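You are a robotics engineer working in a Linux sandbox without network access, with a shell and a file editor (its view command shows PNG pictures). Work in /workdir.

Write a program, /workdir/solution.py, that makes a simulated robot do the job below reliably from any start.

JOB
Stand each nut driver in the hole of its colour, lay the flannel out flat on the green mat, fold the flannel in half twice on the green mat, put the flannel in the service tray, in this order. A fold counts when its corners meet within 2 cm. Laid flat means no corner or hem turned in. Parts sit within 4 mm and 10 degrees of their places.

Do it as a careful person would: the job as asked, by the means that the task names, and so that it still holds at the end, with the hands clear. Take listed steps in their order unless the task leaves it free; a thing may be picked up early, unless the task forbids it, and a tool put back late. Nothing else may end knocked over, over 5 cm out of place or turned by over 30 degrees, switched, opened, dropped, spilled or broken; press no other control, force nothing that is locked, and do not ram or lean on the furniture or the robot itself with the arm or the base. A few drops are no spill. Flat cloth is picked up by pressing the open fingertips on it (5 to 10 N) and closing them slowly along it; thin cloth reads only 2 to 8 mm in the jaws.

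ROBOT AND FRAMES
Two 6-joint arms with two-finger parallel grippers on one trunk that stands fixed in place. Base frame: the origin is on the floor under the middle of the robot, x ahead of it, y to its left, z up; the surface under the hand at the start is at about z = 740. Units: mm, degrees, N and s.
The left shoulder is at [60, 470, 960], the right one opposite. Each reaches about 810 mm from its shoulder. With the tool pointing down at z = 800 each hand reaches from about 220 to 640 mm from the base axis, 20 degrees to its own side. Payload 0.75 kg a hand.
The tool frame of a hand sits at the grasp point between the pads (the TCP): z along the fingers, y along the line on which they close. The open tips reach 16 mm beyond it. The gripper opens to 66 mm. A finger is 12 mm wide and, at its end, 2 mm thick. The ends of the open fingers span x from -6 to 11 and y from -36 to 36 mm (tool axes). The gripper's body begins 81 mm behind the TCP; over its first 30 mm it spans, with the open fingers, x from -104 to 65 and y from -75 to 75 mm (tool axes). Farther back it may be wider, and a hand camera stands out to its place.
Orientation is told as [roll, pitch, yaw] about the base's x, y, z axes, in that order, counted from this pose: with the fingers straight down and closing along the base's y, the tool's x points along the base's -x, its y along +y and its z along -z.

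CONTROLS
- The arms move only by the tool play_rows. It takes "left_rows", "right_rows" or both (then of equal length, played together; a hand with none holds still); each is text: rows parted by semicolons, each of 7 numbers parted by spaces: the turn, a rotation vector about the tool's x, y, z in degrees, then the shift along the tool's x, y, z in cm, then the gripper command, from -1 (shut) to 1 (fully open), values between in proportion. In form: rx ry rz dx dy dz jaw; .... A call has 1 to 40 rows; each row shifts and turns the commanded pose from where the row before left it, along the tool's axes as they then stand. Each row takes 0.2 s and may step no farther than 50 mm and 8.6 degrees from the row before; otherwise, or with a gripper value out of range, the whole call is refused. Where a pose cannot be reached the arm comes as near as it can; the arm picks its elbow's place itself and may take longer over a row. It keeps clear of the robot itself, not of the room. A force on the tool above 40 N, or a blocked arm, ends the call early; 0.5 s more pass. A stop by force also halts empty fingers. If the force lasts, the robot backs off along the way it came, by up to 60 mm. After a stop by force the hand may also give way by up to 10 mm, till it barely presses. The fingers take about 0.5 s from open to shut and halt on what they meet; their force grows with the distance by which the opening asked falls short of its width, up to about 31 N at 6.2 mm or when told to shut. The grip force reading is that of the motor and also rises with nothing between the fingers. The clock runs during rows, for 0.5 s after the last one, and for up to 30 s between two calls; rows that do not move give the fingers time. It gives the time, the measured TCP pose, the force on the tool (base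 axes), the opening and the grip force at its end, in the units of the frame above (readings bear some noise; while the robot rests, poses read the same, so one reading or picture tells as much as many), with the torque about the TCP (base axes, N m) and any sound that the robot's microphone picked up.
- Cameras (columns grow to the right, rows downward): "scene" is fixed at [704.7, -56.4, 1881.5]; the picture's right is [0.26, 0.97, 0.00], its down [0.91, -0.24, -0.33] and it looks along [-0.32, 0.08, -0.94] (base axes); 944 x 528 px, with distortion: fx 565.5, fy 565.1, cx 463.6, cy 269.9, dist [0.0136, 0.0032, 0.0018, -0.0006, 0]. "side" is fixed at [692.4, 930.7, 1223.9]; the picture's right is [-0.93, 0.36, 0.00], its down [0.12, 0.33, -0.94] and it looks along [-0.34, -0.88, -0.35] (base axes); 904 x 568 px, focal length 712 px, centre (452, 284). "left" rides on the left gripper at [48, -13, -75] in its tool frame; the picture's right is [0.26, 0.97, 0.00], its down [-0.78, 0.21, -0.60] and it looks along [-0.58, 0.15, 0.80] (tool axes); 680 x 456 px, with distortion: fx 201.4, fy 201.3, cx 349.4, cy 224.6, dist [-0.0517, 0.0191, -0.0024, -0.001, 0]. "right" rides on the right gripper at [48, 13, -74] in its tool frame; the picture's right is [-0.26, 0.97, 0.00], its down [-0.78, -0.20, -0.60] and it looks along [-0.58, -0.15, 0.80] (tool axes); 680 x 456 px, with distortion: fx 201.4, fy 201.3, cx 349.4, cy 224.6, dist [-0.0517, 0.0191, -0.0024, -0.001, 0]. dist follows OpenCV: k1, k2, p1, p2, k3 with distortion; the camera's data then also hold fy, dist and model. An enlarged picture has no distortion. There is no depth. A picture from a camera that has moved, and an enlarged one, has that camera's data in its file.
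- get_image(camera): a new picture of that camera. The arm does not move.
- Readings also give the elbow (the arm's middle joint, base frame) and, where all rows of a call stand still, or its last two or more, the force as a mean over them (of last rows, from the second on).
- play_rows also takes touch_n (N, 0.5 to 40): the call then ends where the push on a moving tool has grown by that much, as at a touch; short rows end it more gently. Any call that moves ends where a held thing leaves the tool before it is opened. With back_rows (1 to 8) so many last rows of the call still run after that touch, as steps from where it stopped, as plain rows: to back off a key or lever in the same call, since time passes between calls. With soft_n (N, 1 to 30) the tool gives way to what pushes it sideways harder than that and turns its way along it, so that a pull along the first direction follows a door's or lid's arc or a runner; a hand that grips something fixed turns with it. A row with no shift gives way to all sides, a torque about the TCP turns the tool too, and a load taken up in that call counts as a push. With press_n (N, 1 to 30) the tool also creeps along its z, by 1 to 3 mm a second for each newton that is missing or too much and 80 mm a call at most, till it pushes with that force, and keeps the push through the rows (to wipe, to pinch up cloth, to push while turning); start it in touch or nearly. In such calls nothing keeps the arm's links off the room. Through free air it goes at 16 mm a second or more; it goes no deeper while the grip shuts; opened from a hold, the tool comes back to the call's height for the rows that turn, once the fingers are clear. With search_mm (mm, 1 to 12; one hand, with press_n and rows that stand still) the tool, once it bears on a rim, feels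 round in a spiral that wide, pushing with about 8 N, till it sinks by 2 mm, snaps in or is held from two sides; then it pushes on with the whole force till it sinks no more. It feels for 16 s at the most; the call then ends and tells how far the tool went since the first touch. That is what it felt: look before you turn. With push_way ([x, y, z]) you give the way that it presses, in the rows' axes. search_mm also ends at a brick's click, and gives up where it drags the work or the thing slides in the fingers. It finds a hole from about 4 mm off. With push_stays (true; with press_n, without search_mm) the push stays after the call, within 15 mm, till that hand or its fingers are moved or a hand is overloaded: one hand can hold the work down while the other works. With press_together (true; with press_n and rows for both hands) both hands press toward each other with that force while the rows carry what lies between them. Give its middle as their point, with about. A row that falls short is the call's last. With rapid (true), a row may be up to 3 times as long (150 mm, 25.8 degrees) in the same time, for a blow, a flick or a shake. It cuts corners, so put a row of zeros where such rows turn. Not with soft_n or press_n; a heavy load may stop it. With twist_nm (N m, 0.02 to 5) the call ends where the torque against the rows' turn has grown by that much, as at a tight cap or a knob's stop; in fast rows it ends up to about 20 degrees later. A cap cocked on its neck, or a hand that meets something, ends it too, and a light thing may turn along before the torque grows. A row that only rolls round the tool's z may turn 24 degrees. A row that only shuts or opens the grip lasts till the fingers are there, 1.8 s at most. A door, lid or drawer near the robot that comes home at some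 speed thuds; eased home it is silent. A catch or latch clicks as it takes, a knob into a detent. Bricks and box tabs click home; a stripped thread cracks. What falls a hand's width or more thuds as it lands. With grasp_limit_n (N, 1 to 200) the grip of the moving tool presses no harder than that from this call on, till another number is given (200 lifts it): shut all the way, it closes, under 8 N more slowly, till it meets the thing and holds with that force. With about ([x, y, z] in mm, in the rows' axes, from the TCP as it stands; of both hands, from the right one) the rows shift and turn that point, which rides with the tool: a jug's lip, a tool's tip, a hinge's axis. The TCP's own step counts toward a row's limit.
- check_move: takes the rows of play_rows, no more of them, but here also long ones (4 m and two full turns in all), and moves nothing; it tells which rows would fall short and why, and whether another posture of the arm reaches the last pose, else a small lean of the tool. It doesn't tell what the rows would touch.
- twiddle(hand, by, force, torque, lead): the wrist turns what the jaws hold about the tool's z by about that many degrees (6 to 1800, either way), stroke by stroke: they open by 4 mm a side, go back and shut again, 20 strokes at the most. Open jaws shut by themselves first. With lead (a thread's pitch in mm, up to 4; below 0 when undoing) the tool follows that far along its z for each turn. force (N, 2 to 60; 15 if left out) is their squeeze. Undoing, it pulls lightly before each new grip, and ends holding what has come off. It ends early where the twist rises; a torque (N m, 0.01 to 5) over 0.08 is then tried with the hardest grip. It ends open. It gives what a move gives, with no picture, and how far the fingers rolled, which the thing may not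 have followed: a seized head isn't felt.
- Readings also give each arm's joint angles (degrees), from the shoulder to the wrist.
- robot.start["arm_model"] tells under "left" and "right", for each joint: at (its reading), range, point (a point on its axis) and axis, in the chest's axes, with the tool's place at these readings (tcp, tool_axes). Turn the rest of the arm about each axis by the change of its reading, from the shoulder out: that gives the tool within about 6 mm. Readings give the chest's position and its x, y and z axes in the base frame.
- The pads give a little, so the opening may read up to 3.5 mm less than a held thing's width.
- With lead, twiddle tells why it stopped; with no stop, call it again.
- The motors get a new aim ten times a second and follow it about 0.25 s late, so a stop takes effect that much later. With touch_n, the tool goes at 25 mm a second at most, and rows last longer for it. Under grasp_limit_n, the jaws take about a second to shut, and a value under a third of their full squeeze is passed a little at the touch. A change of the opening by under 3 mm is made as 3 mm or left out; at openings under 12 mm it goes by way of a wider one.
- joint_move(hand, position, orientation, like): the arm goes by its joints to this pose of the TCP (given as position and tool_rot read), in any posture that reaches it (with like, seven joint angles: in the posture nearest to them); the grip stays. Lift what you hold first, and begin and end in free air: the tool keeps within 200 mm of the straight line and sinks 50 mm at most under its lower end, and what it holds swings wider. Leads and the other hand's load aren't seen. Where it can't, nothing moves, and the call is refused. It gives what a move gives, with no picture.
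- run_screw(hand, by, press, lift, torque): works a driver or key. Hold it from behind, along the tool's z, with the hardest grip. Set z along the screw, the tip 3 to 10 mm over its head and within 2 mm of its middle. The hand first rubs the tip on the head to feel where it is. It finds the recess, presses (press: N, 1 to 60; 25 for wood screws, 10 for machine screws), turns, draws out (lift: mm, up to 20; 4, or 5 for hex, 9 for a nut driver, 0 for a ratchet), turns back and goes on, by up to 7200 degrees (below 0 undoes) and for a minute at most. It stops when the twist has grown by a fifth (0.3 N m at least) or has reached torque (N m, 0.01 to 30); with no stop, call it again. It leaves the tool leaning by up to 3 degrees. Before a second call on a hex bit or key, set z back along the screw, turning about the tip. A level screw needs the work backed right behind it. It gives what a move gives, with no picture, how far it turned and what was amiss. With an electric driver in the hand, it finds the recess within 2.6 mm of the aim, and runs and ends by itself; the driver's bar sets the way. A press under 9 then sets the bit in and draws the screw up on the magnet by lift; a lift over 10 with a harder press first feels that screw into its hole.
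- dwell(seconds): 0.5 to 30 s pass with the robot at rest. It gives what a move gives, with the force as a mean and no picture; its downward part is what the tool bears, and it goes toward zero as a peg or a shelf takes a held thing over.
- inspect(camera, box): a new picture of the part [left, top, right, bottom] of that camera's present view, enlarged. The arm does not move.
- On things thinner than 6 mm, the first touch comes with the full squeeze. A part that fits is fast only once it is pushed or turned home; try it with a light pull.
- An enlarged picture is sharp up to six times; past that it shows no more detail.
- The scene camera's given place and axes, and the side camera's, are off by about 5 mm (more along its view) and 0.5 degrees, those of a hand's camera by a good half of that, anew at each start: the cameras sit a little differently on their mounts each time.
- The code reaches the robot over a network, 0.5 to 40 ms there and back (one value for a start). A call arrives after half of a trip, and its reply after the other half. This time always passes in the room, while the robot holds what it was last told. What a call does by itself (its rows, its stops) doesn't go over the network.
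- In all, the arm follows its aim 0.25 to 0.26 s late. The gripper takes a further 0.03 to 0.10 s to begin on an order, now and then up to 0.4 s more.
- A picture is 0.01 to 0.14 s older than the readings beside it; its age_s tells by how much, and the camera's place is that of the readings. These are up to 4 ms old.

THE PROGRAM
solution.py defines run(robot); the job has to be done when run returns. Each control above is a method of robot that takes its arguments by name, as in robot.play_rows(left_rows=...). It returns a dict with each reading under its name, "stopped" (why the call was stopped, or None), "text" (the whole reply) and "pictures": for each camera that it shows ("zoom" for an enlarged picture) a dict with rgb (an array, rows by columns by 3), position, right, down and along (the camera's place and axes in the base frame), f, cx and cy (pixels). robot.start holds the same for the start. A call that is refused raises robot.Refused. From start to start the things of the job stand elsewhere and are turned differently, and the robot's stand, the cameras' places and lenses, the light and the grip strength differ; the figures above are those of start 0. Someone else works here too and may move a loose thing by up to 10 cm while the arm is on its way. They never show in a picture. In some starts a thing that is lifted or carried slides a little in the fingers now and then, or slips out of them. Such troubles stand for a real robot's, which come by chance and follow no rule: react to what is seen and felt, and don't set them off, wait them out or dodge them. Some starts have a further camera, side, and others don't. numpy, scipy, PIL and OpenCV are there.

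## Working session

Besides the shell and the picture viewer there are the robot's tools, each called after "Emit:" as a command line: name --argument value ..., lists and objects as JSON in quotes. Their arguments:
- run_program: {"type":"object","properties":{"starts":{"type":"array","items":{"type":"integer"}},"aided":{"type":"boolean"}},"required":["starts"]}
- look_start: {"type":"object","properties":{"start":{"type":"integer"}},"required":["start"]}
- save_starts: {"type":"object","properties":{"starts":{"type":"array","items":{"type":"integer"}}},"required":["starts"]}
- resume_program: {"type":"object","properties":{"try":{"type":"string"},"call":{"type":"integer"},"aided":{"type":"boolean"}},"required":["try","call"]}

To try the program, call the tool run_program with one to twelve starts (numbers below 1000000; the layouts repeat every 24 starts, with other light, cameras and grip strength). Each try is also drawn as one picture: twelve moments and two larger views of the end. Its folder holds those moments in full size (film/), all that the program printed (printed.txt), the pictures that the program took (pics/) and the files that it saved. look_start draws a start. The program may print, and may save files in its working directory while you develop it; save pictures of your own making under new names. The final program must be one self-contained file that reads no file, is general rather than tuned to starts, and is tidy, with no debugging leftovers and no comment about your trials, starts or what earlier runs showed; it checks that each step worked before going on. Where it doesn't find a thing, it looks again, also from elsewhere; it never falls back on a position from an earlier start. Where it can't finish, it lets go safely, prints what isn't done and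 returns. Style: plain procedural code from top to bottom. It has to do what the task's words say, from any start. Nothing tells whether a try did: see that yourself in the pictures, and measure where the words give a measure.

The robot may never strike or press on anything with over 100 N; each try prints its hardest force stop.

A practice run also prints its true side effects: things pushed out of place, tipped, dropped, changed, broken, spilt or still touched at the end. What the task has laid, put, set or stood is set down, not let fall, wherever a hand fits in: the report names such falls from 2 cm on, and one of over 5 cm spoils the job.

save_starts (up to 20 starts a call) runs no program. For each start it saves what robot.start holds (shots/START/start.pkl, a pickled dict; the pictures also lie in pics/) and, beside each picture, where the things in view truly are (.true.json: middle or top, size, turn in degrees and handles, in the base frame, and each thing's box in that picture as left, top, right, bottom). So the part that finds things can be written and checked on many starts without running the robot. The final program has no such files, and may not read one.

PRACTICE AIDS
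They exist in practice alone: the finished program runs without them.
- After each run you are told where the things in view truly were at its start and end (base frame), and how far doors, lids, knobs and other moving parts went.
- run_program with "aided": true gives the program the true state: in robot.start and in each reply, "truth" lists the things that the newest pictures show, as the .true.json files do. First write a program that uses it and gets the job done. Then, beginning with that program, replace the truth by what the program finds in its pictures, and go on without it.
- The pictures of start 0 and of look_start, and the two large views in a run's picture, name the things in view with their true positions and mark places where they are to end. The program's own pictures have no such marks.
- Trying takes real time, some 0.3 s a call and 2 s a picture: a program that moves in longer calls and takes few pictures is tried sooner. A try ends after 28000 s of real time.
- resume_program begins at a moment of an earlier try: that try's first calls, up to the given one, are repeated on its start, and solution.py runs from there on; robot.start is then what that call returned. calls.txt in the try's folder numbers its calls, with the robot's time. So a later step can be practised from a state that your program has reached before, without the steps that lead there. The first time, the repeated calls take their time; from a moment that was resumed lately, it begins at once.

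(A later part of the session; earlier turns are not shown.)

```bash
cd /workdir && ls -la src dev | head -80 && wc -l src/*.py
```

```text
dev:
total 4072
drwxr-xr-x 2 agent agent   4096 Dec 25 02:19 .
drwxr-xr-x 8 agent agent   4096 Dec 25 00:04 ..
-rw-r--r-- 1 agent agent   9385 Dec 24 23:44 arm.py
-rw-r--r-- 1 agent agent   1832 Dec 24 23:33 base.py
-rw-r--r-- 1 agent agent    591 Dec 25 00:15 build.py
-rw-r--r-- 1 agent agent   1307 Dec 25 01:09 c1.py
-rw-r--r-- 1 agent agent   1210 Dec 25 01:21 c2.py
-rw-r--r-- 1 agent agent    967 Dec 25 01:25 c3.py
-rw-r--r-- 1 agent agent   1381 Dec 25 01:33 c4.py
-rw-r--r-- 1 agent agent   1614 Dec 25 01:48 c5.py
-rw-r--r-- 1 agent agent   1249 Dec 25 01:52 c6.py
-rw-r--r-- 1 agent agent   1599 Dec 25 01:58 c7.py
-rw-r--r-- 1 agent agent   1740 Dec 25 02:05 c8.py
-rw-r--r-- 1 agent agent   2023 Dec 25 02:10 c9.py
-rw-r--r-- 1 agent agent   4670 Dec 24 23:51 calib.py
-rw-r--r-- 1 agent agent   1768 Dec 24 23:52 calib2.py
-rw-r--r-- 1 agent agent 172494 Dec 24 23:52 calib_res.pkl
-rw-r--r-- 1 agent agent   1938 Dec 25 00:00 cols.py
-rw-r--r-- 1 agent agent   1772 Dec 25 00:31 lib.py
-rw-r--r-- 1 agent agent 804396 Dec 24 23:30 m0.jpg
-rw-r--r-- 1 agent agent 839492 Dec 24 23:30 m1.jpg
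-rw-r--r-- 1 agent agent    559 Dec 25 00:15 m1.py
-rw-r--r-- 1 agent agent 807464 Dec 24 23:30 m2.jpg
-rw-r--r-- 1 agent agent    295 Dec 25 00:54 m2.py
-rw-r--r-- 1 agent agent 818834 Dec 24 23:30 m3.jpg
-rw-r--r-- 1 agent agent    664 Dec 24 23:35 mont.py
-rw-r--r-- 1 agent agent    556 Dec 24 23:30 montage.py
-rw-r--r-- 1 agent agent  41326 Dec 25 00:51 rows.pkl
-rw-r--r-- 1 agent agent    503 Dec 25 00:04 t1.py
-rw-r--r-- 1 agent agent    645 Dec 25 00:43 t10.py
-rw-r--r-- 1 agent agent   2054 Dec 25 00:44 t11.py
-rw-r--r-- 1 agent agent    227 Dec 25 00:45 t12.py
-rw-r--r-- 1 agent agent    624 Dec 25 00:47 t13.py
-rw-r--r-- 1 agent agent    757 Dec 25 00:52 t14.py
-rw-r--r-- 1 agent agent    708 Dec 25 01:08 t15.py
-rw-r--r-- 1 agent agent    462 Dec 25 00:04 t2.py
-rw-r--r-- 1 agent agent   2133 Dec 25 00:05 t3.py
-rw-r--r-- 1 agent agent   2640 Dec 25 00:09 t4.py
-rw-r--r-- 1 agent agent   1187 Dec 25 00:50 t5.py
-rw-r--r-- 1 agent agent   1100 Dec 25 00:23 t6.py
-rw-r--r-- 1 agent agent    560 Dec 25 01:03 t7.py
-rw-r--r-- 1 agent agent    728 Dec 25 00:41 t8.py
-rw-r--r-- 1 agent agent    511 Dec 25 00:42 t9.py
-rw-r--r-- 1 agent agent    405 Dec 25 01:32 tc.py
-rw-r--r-- 1 agent agent 244532 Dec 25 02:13 v.jpg
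-rw-r--r-- 1 agent agent 252492 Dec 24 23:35 v2.jpg
-rw-r--r-- 1 agent agent    561 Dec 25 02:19 vv.py

src:
total 112
drwxr-xr-x 2 agent agent  4096 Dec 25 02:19 .
drwxr-xr-x 8 agent agent  4096 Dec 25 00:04 ..
-rw-r--r-- 1 agent agent  6779 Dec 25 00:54 a_geometry.py
-rw-r--r-- 1 agent agent  5071 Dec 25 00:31 b_cameras.py
-rw-r--r-- 1 agent agent 11223 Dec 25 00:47 c_landmarks.py
-rw-r--r-- 1 agent agent 13128 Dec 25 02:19 d_motion.py
-rw-r--r-- 1 agent agent  3020 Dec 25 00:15 e_survey.py
-rw-r--r-- 1 agent agent 12256 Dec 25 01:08 f_drivers.py
-rw-r--r-- 1 agent agent  8099 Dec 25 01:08 g_standing.py
-rw-r--r-- 1 agent agent  7242 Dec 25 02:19 h_cloth_sight.py
-rw-r--r-- 1 agent agent 10451 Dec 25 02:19 i_cloth_moves.py
-rw-r--r-- 1 agent agent 10053 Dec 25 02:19 j_spreading.py
-rw-r--r-- 1 agent agent  3080 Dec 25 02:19 y_dev.py
  192 src/a_geometry.py
  115 src/b_cameras.py
  229 src/c_landmarks.py
  278 src/d_motion.py
   67 src/e_survey.py
  221 src/f_drivers.py
  172 src/g_standing.py
  129 src/h_cloth_sight.py
  218 src/i_cloth_moves.py
  199 src/j_spreading.py
   46 src/y_dev.py
 1866 total
```

```bash
cd /workdir && cat src/a_geometry.py src/b_cameras.py
```

```text
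"""Stand six nut drivers in their holes, then spread, fold and stow a flannel.

Units are mm, degrees and N in the robot's base frame. A pose is a pair (position, axes).
"""
import re
import time, pickle  # DEV
from types import SimpleNamespace

import cv2
import numpy as np
from scipy import ndimage
from scipy.optimize import least_squares, linear_sum_assignment
from scipy.spatial.transform import Rotation

HANDS = ("left", "right")
UP = np.array([0.0, 0.0, 1.0])
FINGERS_DOWN = np.diag([-1.0, 1.0, -1.0])

# The arms.
SHOULDER = {"left": np.array([60.0, 470.0, 960.0]), "right": np.array([60.0, -470.0, 960.0])}
JOINT_SIGN = {"left": np.array([-1, 1, 1, -1, 1, -1]), "right": np.ones(6)}
JOINT_LOW = np.array([-170.0, -100.0, 22.0, -171.0, -101.0, -171.0])
JOINT_HIGH = np.array([170.0, 68.6, 172.0, 171.0, 122.0, 171.0])
UPPER_ARM, FOREARM, WRIST = np.array([59.5, 0.0, 300.0]), 300.0, 199.75
TIP = np.array([5.0, 0.0, 16.0])  # between the fingertips, in the tool's axes
FULLY_OPEN = 66.0

# The workplace. The tray's x runs from its near wall to its rail, from the row of holes.
TABLE_Z = 740.0
MAT_HALF = np.array([200.0, 235.0])
RAIL_Z, TRAY_FLOOR_Z = 798.0, 746.0
TRAY_OUTSIDE = ((-267.0, -165.0), (25.0, 165.0))
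TRAY_INSIDE = ((-259.0, -157.0), (-25.0, 157.0))
HOLE_PITCH, RING_RADIUS = 52.0, 16.0

S = SimpleNamespace()  # what the program knows of the robot and the room


class Trouble(Exception):
    """A step could not be carried out."""


# ---------------------------------------------------------------- geometry

def unit(v):
    v = np.asarray(v, float)
    return v / (np.linalg.norm(v, axis=-1, keepdims=True) + 1e-12)


def length(v):
    return np.linalg.norm(v, axis=-1)


def at_height(xy, z):
    xy = np.asarray(xy, float)[..., :2]
    return np.concatenate([xy, np.full(xy.shape[:-1] + (1,), float(z))], -1)


def heading(v):
    return np.degrees(np.arctan2(v[1], v[0]))


def direction(angle):
    return np.array([np.cos(np.radians(angle)), np.sin(np.radians(angle))])


def across(v):
    return np.array([-v[1], v[0]])


def wrap(angle, period=360.0):
    return (angle + period / 2) % period - period / 2


def turned(vector):
    return cv2.Rodrigues(np.radians(np.asarray(vector, float)))[0]


def turn_of(axes):
    return Rotation.from_matrix(axes).as_rotvec(degrees=True)


def about_z(angle):
    c, s = direction(angle)
    return np.array([[c, -s, 0.0], [s, c, 0.0], [0.0, 0.0, 1.0]])


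def about_y(angle):
    c, s = direction(angle)
    return np.array([[c, 0.0, s], [0.0, 1.0, 0.0], [-s, 0.0, c]])


def tool_axes(yaw, lean=0.0):
    """Fingers down and closing across the yaw, their tips leaning toward the yaw."""
    return about_z(yaw) @ about_y(-lean) @ FINGERS_DOWN


def to_frame(frame, xy):
    """Base coordinates into those of a flat frame (x, y, yaw)."""
    return (np.asarray(xy, float)[..., :2] - frame[:2]) @ about_z(frame[2])[:2, :2]


def from_frame(frame, xy):
    return frame[:2] + np.asarray(xy, float)[..., :2] @ about_z(frame[2])[:2, :2].T


def within(frame, box, xy, margin=0.0):
    local = to_frame(frame, xy)
    return np.all((local > np.subtract(box[0], margin)) & (local < np.add(box[1], margin)), -1)


# ---------------------------------------------------------------- kinematics
# An arm's model holds six offsets of its joints, the shift of its base and the base's tilt.
# Without one, the fitted model is meant; AS_READ gives the pose that the robot reports.

AS_READ = np.zeros(11)
TCP = np.zeros(3)


def arm_chain(hand, q, model=None):
    """The tool's pose, with the axes of the six joints and a point on each."""
    model = S.model[hand] if model is None else model
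    q, shoulder = q + model[:6], SHOULDER[hand] + model[6:9]
    waist = turned([model[9], model[10], 0]) @ about_z(q[0])
    fore = waist @ about_y(q[1] + q[2])
    roll = fore @ about_z(q[3])
    axes = roll @ about_y(q[4]) @ about_z(q[5])
    elbow = shoulder + waist @ about_y(q[1]) @ UPPER_ARM
    wrist = elbow + FOREARM * fore[:, 2]
    spins = np.array([waist[:, 2], waist[:, 1], waist[:, 1], fore[:, 2], roll[:, 1], axes[:, 2]])
    return wrist + WRIST * axes[:, 2], axes, spins, np.array([shoulder, shoulder, elbow, wrist, wrist, wrist])


def tool_pose(hand, q, point=TCP, model=None):
    position, axes = arm_chain(hand, q, model)[:2]
    return position + axes @ point, axes


def solve_near(hand, place, axes, near, point=TIP, freedom=8.0, model=None):
    """Joint angles close to `near` that bring a point of the tool to a place.

    The orientation gives way at the joints' ends and where the wrist is straight.
    """
    low, high = (JOINT_LOW, JOINT_HIGH) if model is None else (JOINT_LOW - 30, JOINT_HIGH + 30)
    q = np.clip(near, low, high)
    for _ in range(25):
        position, now, spins, points = arm_chain(hand, q, model)
        position = position + now @ point
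        slope = np.vstack([np.radians(np.cross(spins, position - points).T) * 8, spins.T, np.eye(6) / freedom])
        error = np.r_[(place - position) * 8, turn_of(axes @ now.T), (near - q) / freedom]
        step = np.linalg.lstsq(slope, error, rcond=None)[0]
        stuck = ((q >= high) & (step > 0)) | ((q <= low) & (step < 0))
        if stuck.any():
            step = np.linalg.lstsq(slope * ~stuck, error, rcond=None)[0]
        size = np.abs(step).max()
        q = np.clip(q + step * min(1.0, 12.0 / (size + 1e-9)), low, high)
        if size < 0.01:
            break
    return q


def postures(hand, place, axes, point=TIP, margin=0.0):
    """All joint angles within the joints' ranges that give exactly this pose."""
    model = S.model[hand]
    level = turned([-model[9], -model[10], 0])
    wrist = level @ (place - axes @ (point + WRIST * UP) - SHOULDER[hand] - model[6:9])
    upper = length(UPPER_ARM)
    cosine = (wrist @ wrist - upper ** 2 - FOREARM ** 2) / (2 * upper * FOREARM)
    if abs(cosine) > 1:
        return []
    bend, crank = np.degrees(np.arccos(cosine)), heading(UPPER_ARM[[2, 0]])
    q1, q3 = heading(wrist), bend + crank
    q2 = heading([wrist[2], length(wrist[:2])]) - heading([upper, 0] + FOREARM * direction(bend)) - crank
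    rest = (about_z(q1) @ about_y(q2 + q3)).T @ level @ axes
    q4, q6 = heading(rest[:2, 2]), heading([-rest[2, 0], rest[2, 1]])
    q5 = np.degrees(np.arccos(np.clip(rest[2, 2], -1, 1)))
    found = wrap(np.array([[q1, q2, q3, q4, q5, q6], [q1, q2, q3, q4 + 180, -q5, q6 + 180]]) - model[:6])
    return [q for q in found if np.all((q > JOINT_LOW + margin) & (q < JOINT_HIGH - margin))]


def other_hand(hand):
    return HANDS[1 - HANDS.index(hand)]


def bearing(hand, place):
    return heading(np.asarray(place)[:2] - SHOULDER[hand][:2])


def distance_from(hand, place):
    return length(np.asarray(place)[..., :2] - SHOULDER[hand][:2])


# ---------------------------------------------------------------- cameras

def project(camera, points):
    d = np.asarray(points, float) - camera["position"]
    depth = np.maximum(d @ camera["along"], 1e-3)
    x, y = d @ camera["right"] / depth, d @ camera["down"] / depth
    k = camera.get("dist")
    if k is not None:
        r2 = np.minimum(x * x + y * y, 9.0)
        gain = 1 + k[0] * r2 + k[1] * r2 ** 2 + k[4] * r2 ** 3
        x, y = (x * gain + 2 * k[2] * x * y + k[3] * (r2 + 2 * x * x),
                y * gain + k[2] * (r2 + 2 * y * y) + 2 * k[3] * x * y)
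    return np.stack([camera["cx"] + camera["f"] * x,
                     camera["cy"] + camera.get("fy", camera["f"]) * y], -1)


def sight_lines(camera, pixels):
    lens = np.array([[camera["f"], 0, camera["cx"]],
                     [0, camera.get("fy", camera["f"]), camera["cy"]], [0, 0, 1]])
    dist = np.zeros(5) if camera.get("dist") is None else np.asarray(camera["dist"], float)
    xy = cv2.undistortPointsIter(np.asarray(pixels, float).reshape(-1, 1, 2), lens, dist,
                                 None, None, (3, 30, 1e-6)).reshape(-1, 2)
    return unit(xy[:, :1] * camera["right"] + xy[:, 1:] * camera["down"] + camera["along"])


def meet_level(origin, rays, z):
    """Where sight lines meet a level plane; those that miss it end far away."""
    return origin + rays * ((origin[2] - z) / np.maximum(-rays[..., 2:], 1e-3))


def in_picture(camera, points, border=2):
    pixels = project(camera, points)
    height, width = camera["rgb"].shape[:2]
    return np.all((pixels > border) & (pixels < np.array([width, height]) - 1 - border), -1)


def sample(image, pixels):
    grid = np.clip(np.asarray(pixels, np.float32), -9, 9999)
    values = cv2.remap(image, grid.reshape(len(grid), -1, 2), None, cv2.INTER_LINEAR)
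    return values.reshape(grid.shape[:-1] + image.shape[2:])


def top_view(camera, centre, half, z, cell=1.0):
    """The picture laid on a level plane: colours, places and validity, indexed by x, y."""
    half = np.broadcast_to(half, 2)
    xs, ys = (centre[i] + np.arange(-half[i], half[i] + cell / 2, cell) for i in (0, 1))
    places = at_height(np.stack(np.meshgrid(xs, ys, indexing="ij"), -1), z)
    image = camera["rgb"].astype(np.float32)
    blur = 0.4 * cell * camera["f"] / length(at_height(centre, z) - camera["position"])
    if blur > 0.5:
        image = cv2.GaussianBlur(image, (0, 0), blur)
    return sample(image, project(camera, places)), places[..., :2], in_picture(camera, places)


def tint(rgb):
    """Red and blue against green, on a log scale: free of the brightness."""
    level = np.log(np.asarray(rgb, np.float32) + 8)
    return np.stack([level[..., 0] - level[..., 1], level[..., 2] - level[..., 1]], -1)


def shifted(camera, rotation, shift):
    moved = dict(camera, position=rotation @ camera["position"] + shift)
    for key in ("right", "down", "along"):
        moved[key] = rotation @ camera[key]
    return moved


def camera_error(name, reading, model, mount):
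    """The rigid motion from a camera's given pose to its true one."""
    if name not in HANDS:
        rotation, given = turned(mount[3:]), S.lens[name]["position"]
        return rotation, given + mount[:3] - rotation @ given
    given, given_axes = tool_pose(name, reading, S.lens[name]["position"], AS_READ)
    place, axes = tool_pose(name, reading, S.lens[name]["position"] + mount[:3], model)
    rotation = axes @ turned(mount[3:]) @ given_axes.T
    return rotation, place - rotation @ given


def corrected(name, picture, reading):
    return shifted(picture, *camera_error(name, reading, S.model.get(name), S.mount[name]))


def camera_at(name, q=None):
    """A camera as it truly stands, with its arm at these joint angles."""
    if name not in HANDS:
        return corrected(name, S.lens[name], None)
    place, axes = tool_pose(name, q, TCP, AS_READ)
    return corrected(name, shifted(S.lens[name], axes, place), q)


def take_picture(name):
    picture = S.robot.get_image(camera=name)["pictures"][name]
    record(name, corrected(name, picture, S.reading.get(name)))  # DEV
    return corrected(name, picture, S.reading.get(name))


def take_close_up(name, points):
    """An enlarged picture that holds these points, as far as the camera sees them."""
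    camera = camera_at(name, S.reading.get(name))
    size = np.array(camera["rgb"].shape[1::-1], float)
    pixels = np.clip(project(camera, points), 0, size)
    low, high = pixels.min(0), pixels.max(0)
    half = np.maximum((high - low) / 2, size / 14)
    middle = np.clip((low + high) / 2, half, size - half)
    box = [int(round(v)) for v in np.r_[middle - half, middle + half]]
    reply = S.robot.inspect(camera=name, box=box)
    S.truth = reply.get("truth")  # DEV
    record(name + "z", corrected(name, reply["pictures"]["zoom"], S.reading.get(name)))  # DEV
    return corrected(name, reply["pictures"]["zoom"], S.reading.get(name))


def square_round(centre, half, z):
    return at_height(centre[:2] + half * np.array([[-1, -1], [1, -1], [1, 1], [-1, 1]]), z)
```

```bash
cd /workdir && cat src/d_motion.py
```

```text
# ---------------------------------------------------------------- moving the arms
# The joints stick: each comes to rest short of its command. So the command leads the wanted
# angle in the direction of travel, by a lag that is learned on the way.

USUAL_LAG = np.array([[-0.25, -1.0, -0.7, -0.5, -0.35, -0.6], [0.25, 0.3, 0.7, 0.5, 0.35, 0.6]])
GRIPPER_CORNERS = np.array([[5, -36, 16], [5, 36, 16], [65, -45, -81], [65, 45, -81], [0, -75, -81],
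                            [0, 75, -81], [-104, -25, -81], [-104, 25, -81], [-55, 0, -70], [0, 0, -40]], float)
TRAVEL_Z = 915.0


def read_pose(reply, hand):
    axes = Rotation.from_euler("xyz", reply[hand + "_tool_rot"], degrees=True).as_matrix() @ FINGERS_DOWN
    return np.array(reply[hand + "_position"], float), axes


def note(reply):
    S.last = reply
    for hand in HANDS:
        rounded = np.delete(reply[hand + "_joint angles"], 2) * JOINT_SIGN[hand]
        S.reading[hand] = solve_near(hand, *read_pose(reply, hand), rounded, TCP, 3.0, AS_READ)


def begin(robot):
    S.robot = robot
    S.model = {hand: np.zeros(11) for hand in HANDS}
    S.mount = {name: np.zeros(6) for name in HANDS + ("scene",)}
    S.reading, S.holes, S.tray, S.standing, S.lying, S.corner_side = {}, {}, None, set(), {}, {}
    note(robot.start)
    S.goal = dict(S.reading)
    S.command = {hand: read_pose(robot.start, hand) for hand in HANDS}
    S.lead = {hand: np.zeros(6) for hand in HANDS}
    S.lag = {hand: USUAL_LAG.copy() for hand in HANDS}
    S.opening = {hand: FULLY_OPEN for hand in HANDS}
    S.adrift = {hand: True for hand in HANDS}
    S.lens = {"scene": robot.start["pictures"]["scene"]}
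    for hand in HANDS:
        place, axes = S.command[hand]
        S.lens[hand] = shifted(robot.start["pictures"][hand], axes.T, -axes.T @ place)


def width(hand):
    return S.last[hand + "_width"]


def now_at(hand, point=TIP):
    return tool_pose(hand, S.reading[hand], point)


def aimed_at(hand, point=TIP):
    return tool_pose(hand, S.goal[hand], point)


def go_by_joints(hand, q):
    """Command joint angles outright, which needs no straight path; returns whether that worked."""
    place, axes = tool_pose(hand, q, TCP, AS_READ)
    angles = Rotation.from_matrix(axes @ FINGERS_DOWN).as_euler("xyz", degrees=True)
    try:
        note(S.robot.joint_move(hand=hand, position=place.tolist(), orientation=angles.tolist(),
                                like=np.insert(q * JOINT_SIGN[hand], 2, 0.0).tolist()))
    except S.robot.Refused as refusal:
        log("joint move refused", refusal)  # DEV
        return False
    S.command[hand], S.adrift[hand] = (place, axes), bool(S.last["stopped"])
    report([hand], 0, {"joints": 1}, S.last["stopped"])  # DEV
    return not S.adrift[hand]


def bulge(hand, q):
    """How far the fingertips stray from the straight line when the joints go to these angles."""
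    ends = [tool_pose(hand, angles, TIP)[0] for angles in (S.reading[hand], q, (S.reading[hand] + q) / 2)]
    return length(ends[2] - (ends[0] + ends[1]) / 2)


def rows_for(commands, openings):
    """Rows of text, the pose that each leaves commanded and the command that each belongs to."""
    rows, poses, sources = {hand: [] for hand in commands}, {hand: [S.command[hand]] for hand in commands}, []
    for i in range(len(next(iter(commands.values())))):
        aims = {hand: tool_pose(hand, commands[hand][i], TCP, AS_READ) for hand in commands}
        moves = {hand: (aims[hand][0] - poses[hand][-1][0], turn_of(poses[hand][-1][1].T @ aims[hand][1]))
                 for hand in commands}
        parts = max(int(max(length(shift) / 49.5, length(turn) / 8.5)) + 1 for shift, turn in moves.values())
        sources += [i] * parts
        for hand, (shift, turn) in moves.items():
            for _ in range(parts):
                place, axes = poses[hand][-1]
                jaw = 2 * openings[hand][i] / FULLY_OPEN - 1
                rows[hand].append(" ".join("%.4f" % v for v in (*turn / parts, *axes.T @ shift / parts / 10, jaw)))
                poses[hand].append((place + shift / parts, axes @ turned(turn / parts)))
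    return rows, poses, sources


def play(commands, openings, **options):
    """Play commanded joint angles as rows; returns why the robot stopped early, or None."""
    rows, poses, sources = rows_for(commands, openings)
    for first in range(0, len(sources), 40):
        note(S.robot.play_rows(**{hand + "_rows": "; ".join(rows[hand][first:first + 40]) for hand in rows}, **options))
        stopped, short = S.last["stopped"], re.search(r"row (\d+)[^()]*short", S.last["text"])
        for hand in commands:
            S.command[hand] = poses[hand][min(first + 40, len(sources))]
            S.opening[hand] = openings[hand][-1]
        report(commands, len(sources), options, stopped or (short and "fell short"))  # DEV
        if short and not stopped:
            i = sources[first + int(short.group(1)) - 1]
            if all(bulge(hand, commands[hand][i]) < 15 and go_by_joints(hand, commands[hand][i]) for hand in commands):
                rest = [{hand: values[hand][i + 1:] for hand in commands} for values in (commands, openings)]
                return play(*rest, **options)
            stopped = "out of reach"
        if stopped or "press_n" in options:
            for hand in commands:
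                axes = S.command[hand][1]
                S.goal[hand] = S.reading[hand]
                place, read_axes = tool_pose(hand, S.goal[hand] + S.lead[hand], TCP, AS_READ)
                S.command[hand] = (place, axes if length(turn_of(axes.T @ read_axes)) < 3 else read_axes)
                S.adrift[hand] = True
        if stopped:
            return stopped
    return None


def follow(paths, opening=None, **options):
    """Move through joint angles, one row each, the hands together."""
    count = max(len(path) for path in paths.values())
    commands, openings = {}, {}
    for hand, path in paths.items():
        commands[hand] = []
        for q in list(path) + [path[-1]] * (count - len(path)):
            if np.abs(q - S.goal[hand]).max() > 1e-6:
                S.lead[hand] = np.clip(S.lead[hand] + 8 * (q - S.goal[hand]), *S.lag[hand])
            S.goal[hand] = q
            commands[hand].append(q + S.lead[hand])
        openings[hand] = np.broadcast_to(S.opening[hand] if opening is None else opening, count)
    return play(commands, openings, **options)


def anchor(hand):
    """In free air, set the command afresh after a stop has left it unknown."""
    q = S.reading[hand]
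    if S.adrift[hand] and go_by_joints(hand, q + S.lead[hand]):
        S.goal[hand] = q


def settle(hands, tolerance=2.0, point=TIP):
    """In free air, nudge the joints that are off until the tool has come to where it is wanted."""
    for turn in range(4):
        commands = {}
        for hand in hands:
            if np.abs(S.goal[hand] - S.reading[hand]).max() > 3:
                S.goal[hand] = solve_near(hand, *aimed_at(hand, point), S.reading[hand], point)
            miss, lead, lag = S.goal[hand] - S.reading[hand], S.lead[hand], S.lag[hand]
            pushing = np.array([lead <= lag[0] + 1e-6, lead >= lag[1] - 1e-6])
            if turn == 0 and not S.adrift[hand]:
                lag[:] = np.sort(np.clip(lag + 0.4 * miss * pushing, USUAL_LAG - 1.2, USUAL_LAG + 1.2), 0)
            place = now_at(hand, point)[0]
            if length(place - aimed_at(hand, point)[0]) > tolerance:
                _, _, spins, points = arm_chain(hand, S.reading[hand])
                matters = np.radians(np.abs(miss)) * length(np.cross(spins, place - points)) > 0.4 * tolerance
                middle, half = lag.mean(0), 0.4 * (lag[1] - lag[0])
                nudged = np.where(miss > 0, np.maximum(lead + 0.8 * miss, middle + half),
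                                  np.minimum(lead + 0.8 * miss, middle - half))
                S.lead[hand] = np.where(matters, nudged, lead)
                if matters.any():
                    commands[hand] = [S.goal[hand] + S.lead[hand]]
        if not commands or play(commands, {hand: [S.opening[hand]] for hand in commands}):
            return


def line(hand, start, place, axes=None, point=TIP, step=36.0, count=None):
    """Joint angles along a straight line from those at `start`."""
    from_place, from_axes = tool_pose(hand, start, point)
    turn = np.zeros(3) if axes is None else turn_of(from_axes.T @ axes)
    count = count or int(max(length(place - from_place) / step, length(turn) / 6.5)) + 1
    path = [start]
    for share in np.arange(1, count + 1) / count:
        aim = from_place + share * (place - from_place)
        path.append(solve_near(hand, aim, from_axes @ turned(share * turn), path[-1], point))
    return path[1:]


def move(hand, place, axes=None, point=TIP, step=36.0, opening=None, **options):
    return follow({hand: line(hand, S.goal[hand], place, axes, point, step)}, opening, **options)


def headroom(hand, q, load=(), ground=830.0):
    """How far the gripper and its load are above the ground and the things that stand on it."""
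    place, axes = tool_pose(hand, q)
    points = place + np.vstack([GRIPPER_CORNERS, *load]) @ axes.T
    tops = np.where(points[:, 0] < 165, 845.0, ground)
    if S.holes:
        tops[within(S.tray, TRAY_OUTSIDE, points, 60 if ground > 785 else 5)] = 778.0
        tops[within(S.tray, ((-25, -165), (25, 165)), points, 15)] = RAIL_Z + 8
        for colour in S.standing:
            tops[length(points[:, :2] - S.holes[colour]) < 42] = 888.0
    return (points[:, 2] - tops).min()


def swing(hand, start, end, load=(), spare=20.0, step=40.0):
    """Joint angles from one posture to another, raised where the gripper would come too low."""
    poses = [tool_pose(hand, start + share * (end - start)) for share in np.linspace(0, 1, 13)]
    count = int(12 * max(max(length(b[0] - a[0]) / step, length(turn_of(a[1].T @ b[1])) / 7.0)
                         for a, b in zip(poses, poses[1:]))) + 1
    count = max(count, int(np.abs(end - start).max() / 9) + 1)
    path = start + np.linspace(0, 1, count + 1)[:, None] * (end - start)
    for _ in range(3):
        lack = np.array([max(0.0, spare - headroom(hand, q, load)) for q in path])
        lack[[0, -1]] = 0
        if lack.max() < 2:
            break
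        rows = np.arange(len(path))
        lift = np.max(lack[:, None] - 15.0 * np.abs(rows[:, None] - rows), 0).clip(0)
        for i in rows[1:-1]:
            place, axes = tool_pose(hand, path[i])
            path[i] = solve_near(hand, place + lift[i] * UP, axes, path[i], TCP, 1.5)
    return list(path[1:])


def rise(hand, start, z):
    """Joint angles that take the fingertips straight up to a height, if they are lower."""
    tip = tool_pose(hand, start, TIP)[0]
    return line(hand, start, at_height(tip, z)) if tip[2] < z - 2 else [start]


def travel(hand, end, opening=None, floor=TRAVEL_Z):
    """Take an empty hand up, across and down to a posture."""
    for attempt in range(3):
        up = rise(hand, S.goal[hand], floor + 60 * attempt)
        down = rise(hand, end, floor + 60 * attempt)[::-1]
        if S.adrift[hand]:
            follow({hand: up})
            anchor(hand)
            up = [S.goal[hand]]
        if attempt == 2 and go_by_joints(hand, down[0]):
            S.goal[hand], up = down[0], down[:1]
        stopped = follow({hand: up + swing(hand, up[-1], down[0]) + down[1:] + [end]}, opening)
        if not stopped:
            if np.abs(S.reading[hand] - end).max() > 12 and bulge(hand, end) < 25:
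                go_by_joints(hand, end + S.lead[hand])
            return
    raise Trouble("the %s arm was stopped on its way: %s" % (hand, stopped))


def nearest_posture(hand, options):
    return min(options, key=lambda q: np.abs(q - S.goal[hand]).sum())


def set_opening(hands, opening, rows=2, **options):
    return follow({hand: [S.goal[hand]] * rows for hand in hands}, opening, **options)


def parking(hand, region):
    """A posture near the shoulder in which the hand hides nothing of a region from above."""
    outline = cv2.convexHull(project(camera_at("scene"), region).astype(np.float32))
    for inward in (0, 25, 50, 75):
        yaw = -inward if hand == "left" else inward
        place = at_height(SHOULDER[hand][:2] + 190 * direction(yaw), 990)
        q = nearest_posture(hand, postures(hand, place, tool_axes(yaw)))
        position, axes = tool_pose(hand, q)
        pixels = project(camera_at("scene"), position + GRIPPER_CORNERS @ axes.T)
        if all(cv2.pointPolygonTest(outline, tuple(pixel), True) < -4 for pixel in pixels):
            break
    return q


def park(hands, region):
    for hand in hands:
        q = parking(hand, region)
        if np.abs(q - S.goal[hand]).max() > 3:
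            travel(hand, q)


def mat_corners(margin=0.0):
    return at_height(from_frame(S.mat, (MAT_HALF + margin) * np.array([[-1, -1], [1, -1], [1, 1], [-1, 1]])), TABLE_Z)


def tray_corners(margin=0.0):
    (x0, y0), (x1, y1) = np.add(TRAY_OUTSIDE, [[-margin], [margin]])
    return at_height(from_frame(S.tray, [[x0, y0], [x1, y0], [x1, y1], [x0, y1]]), TRAY_FLOOR_Z)
```

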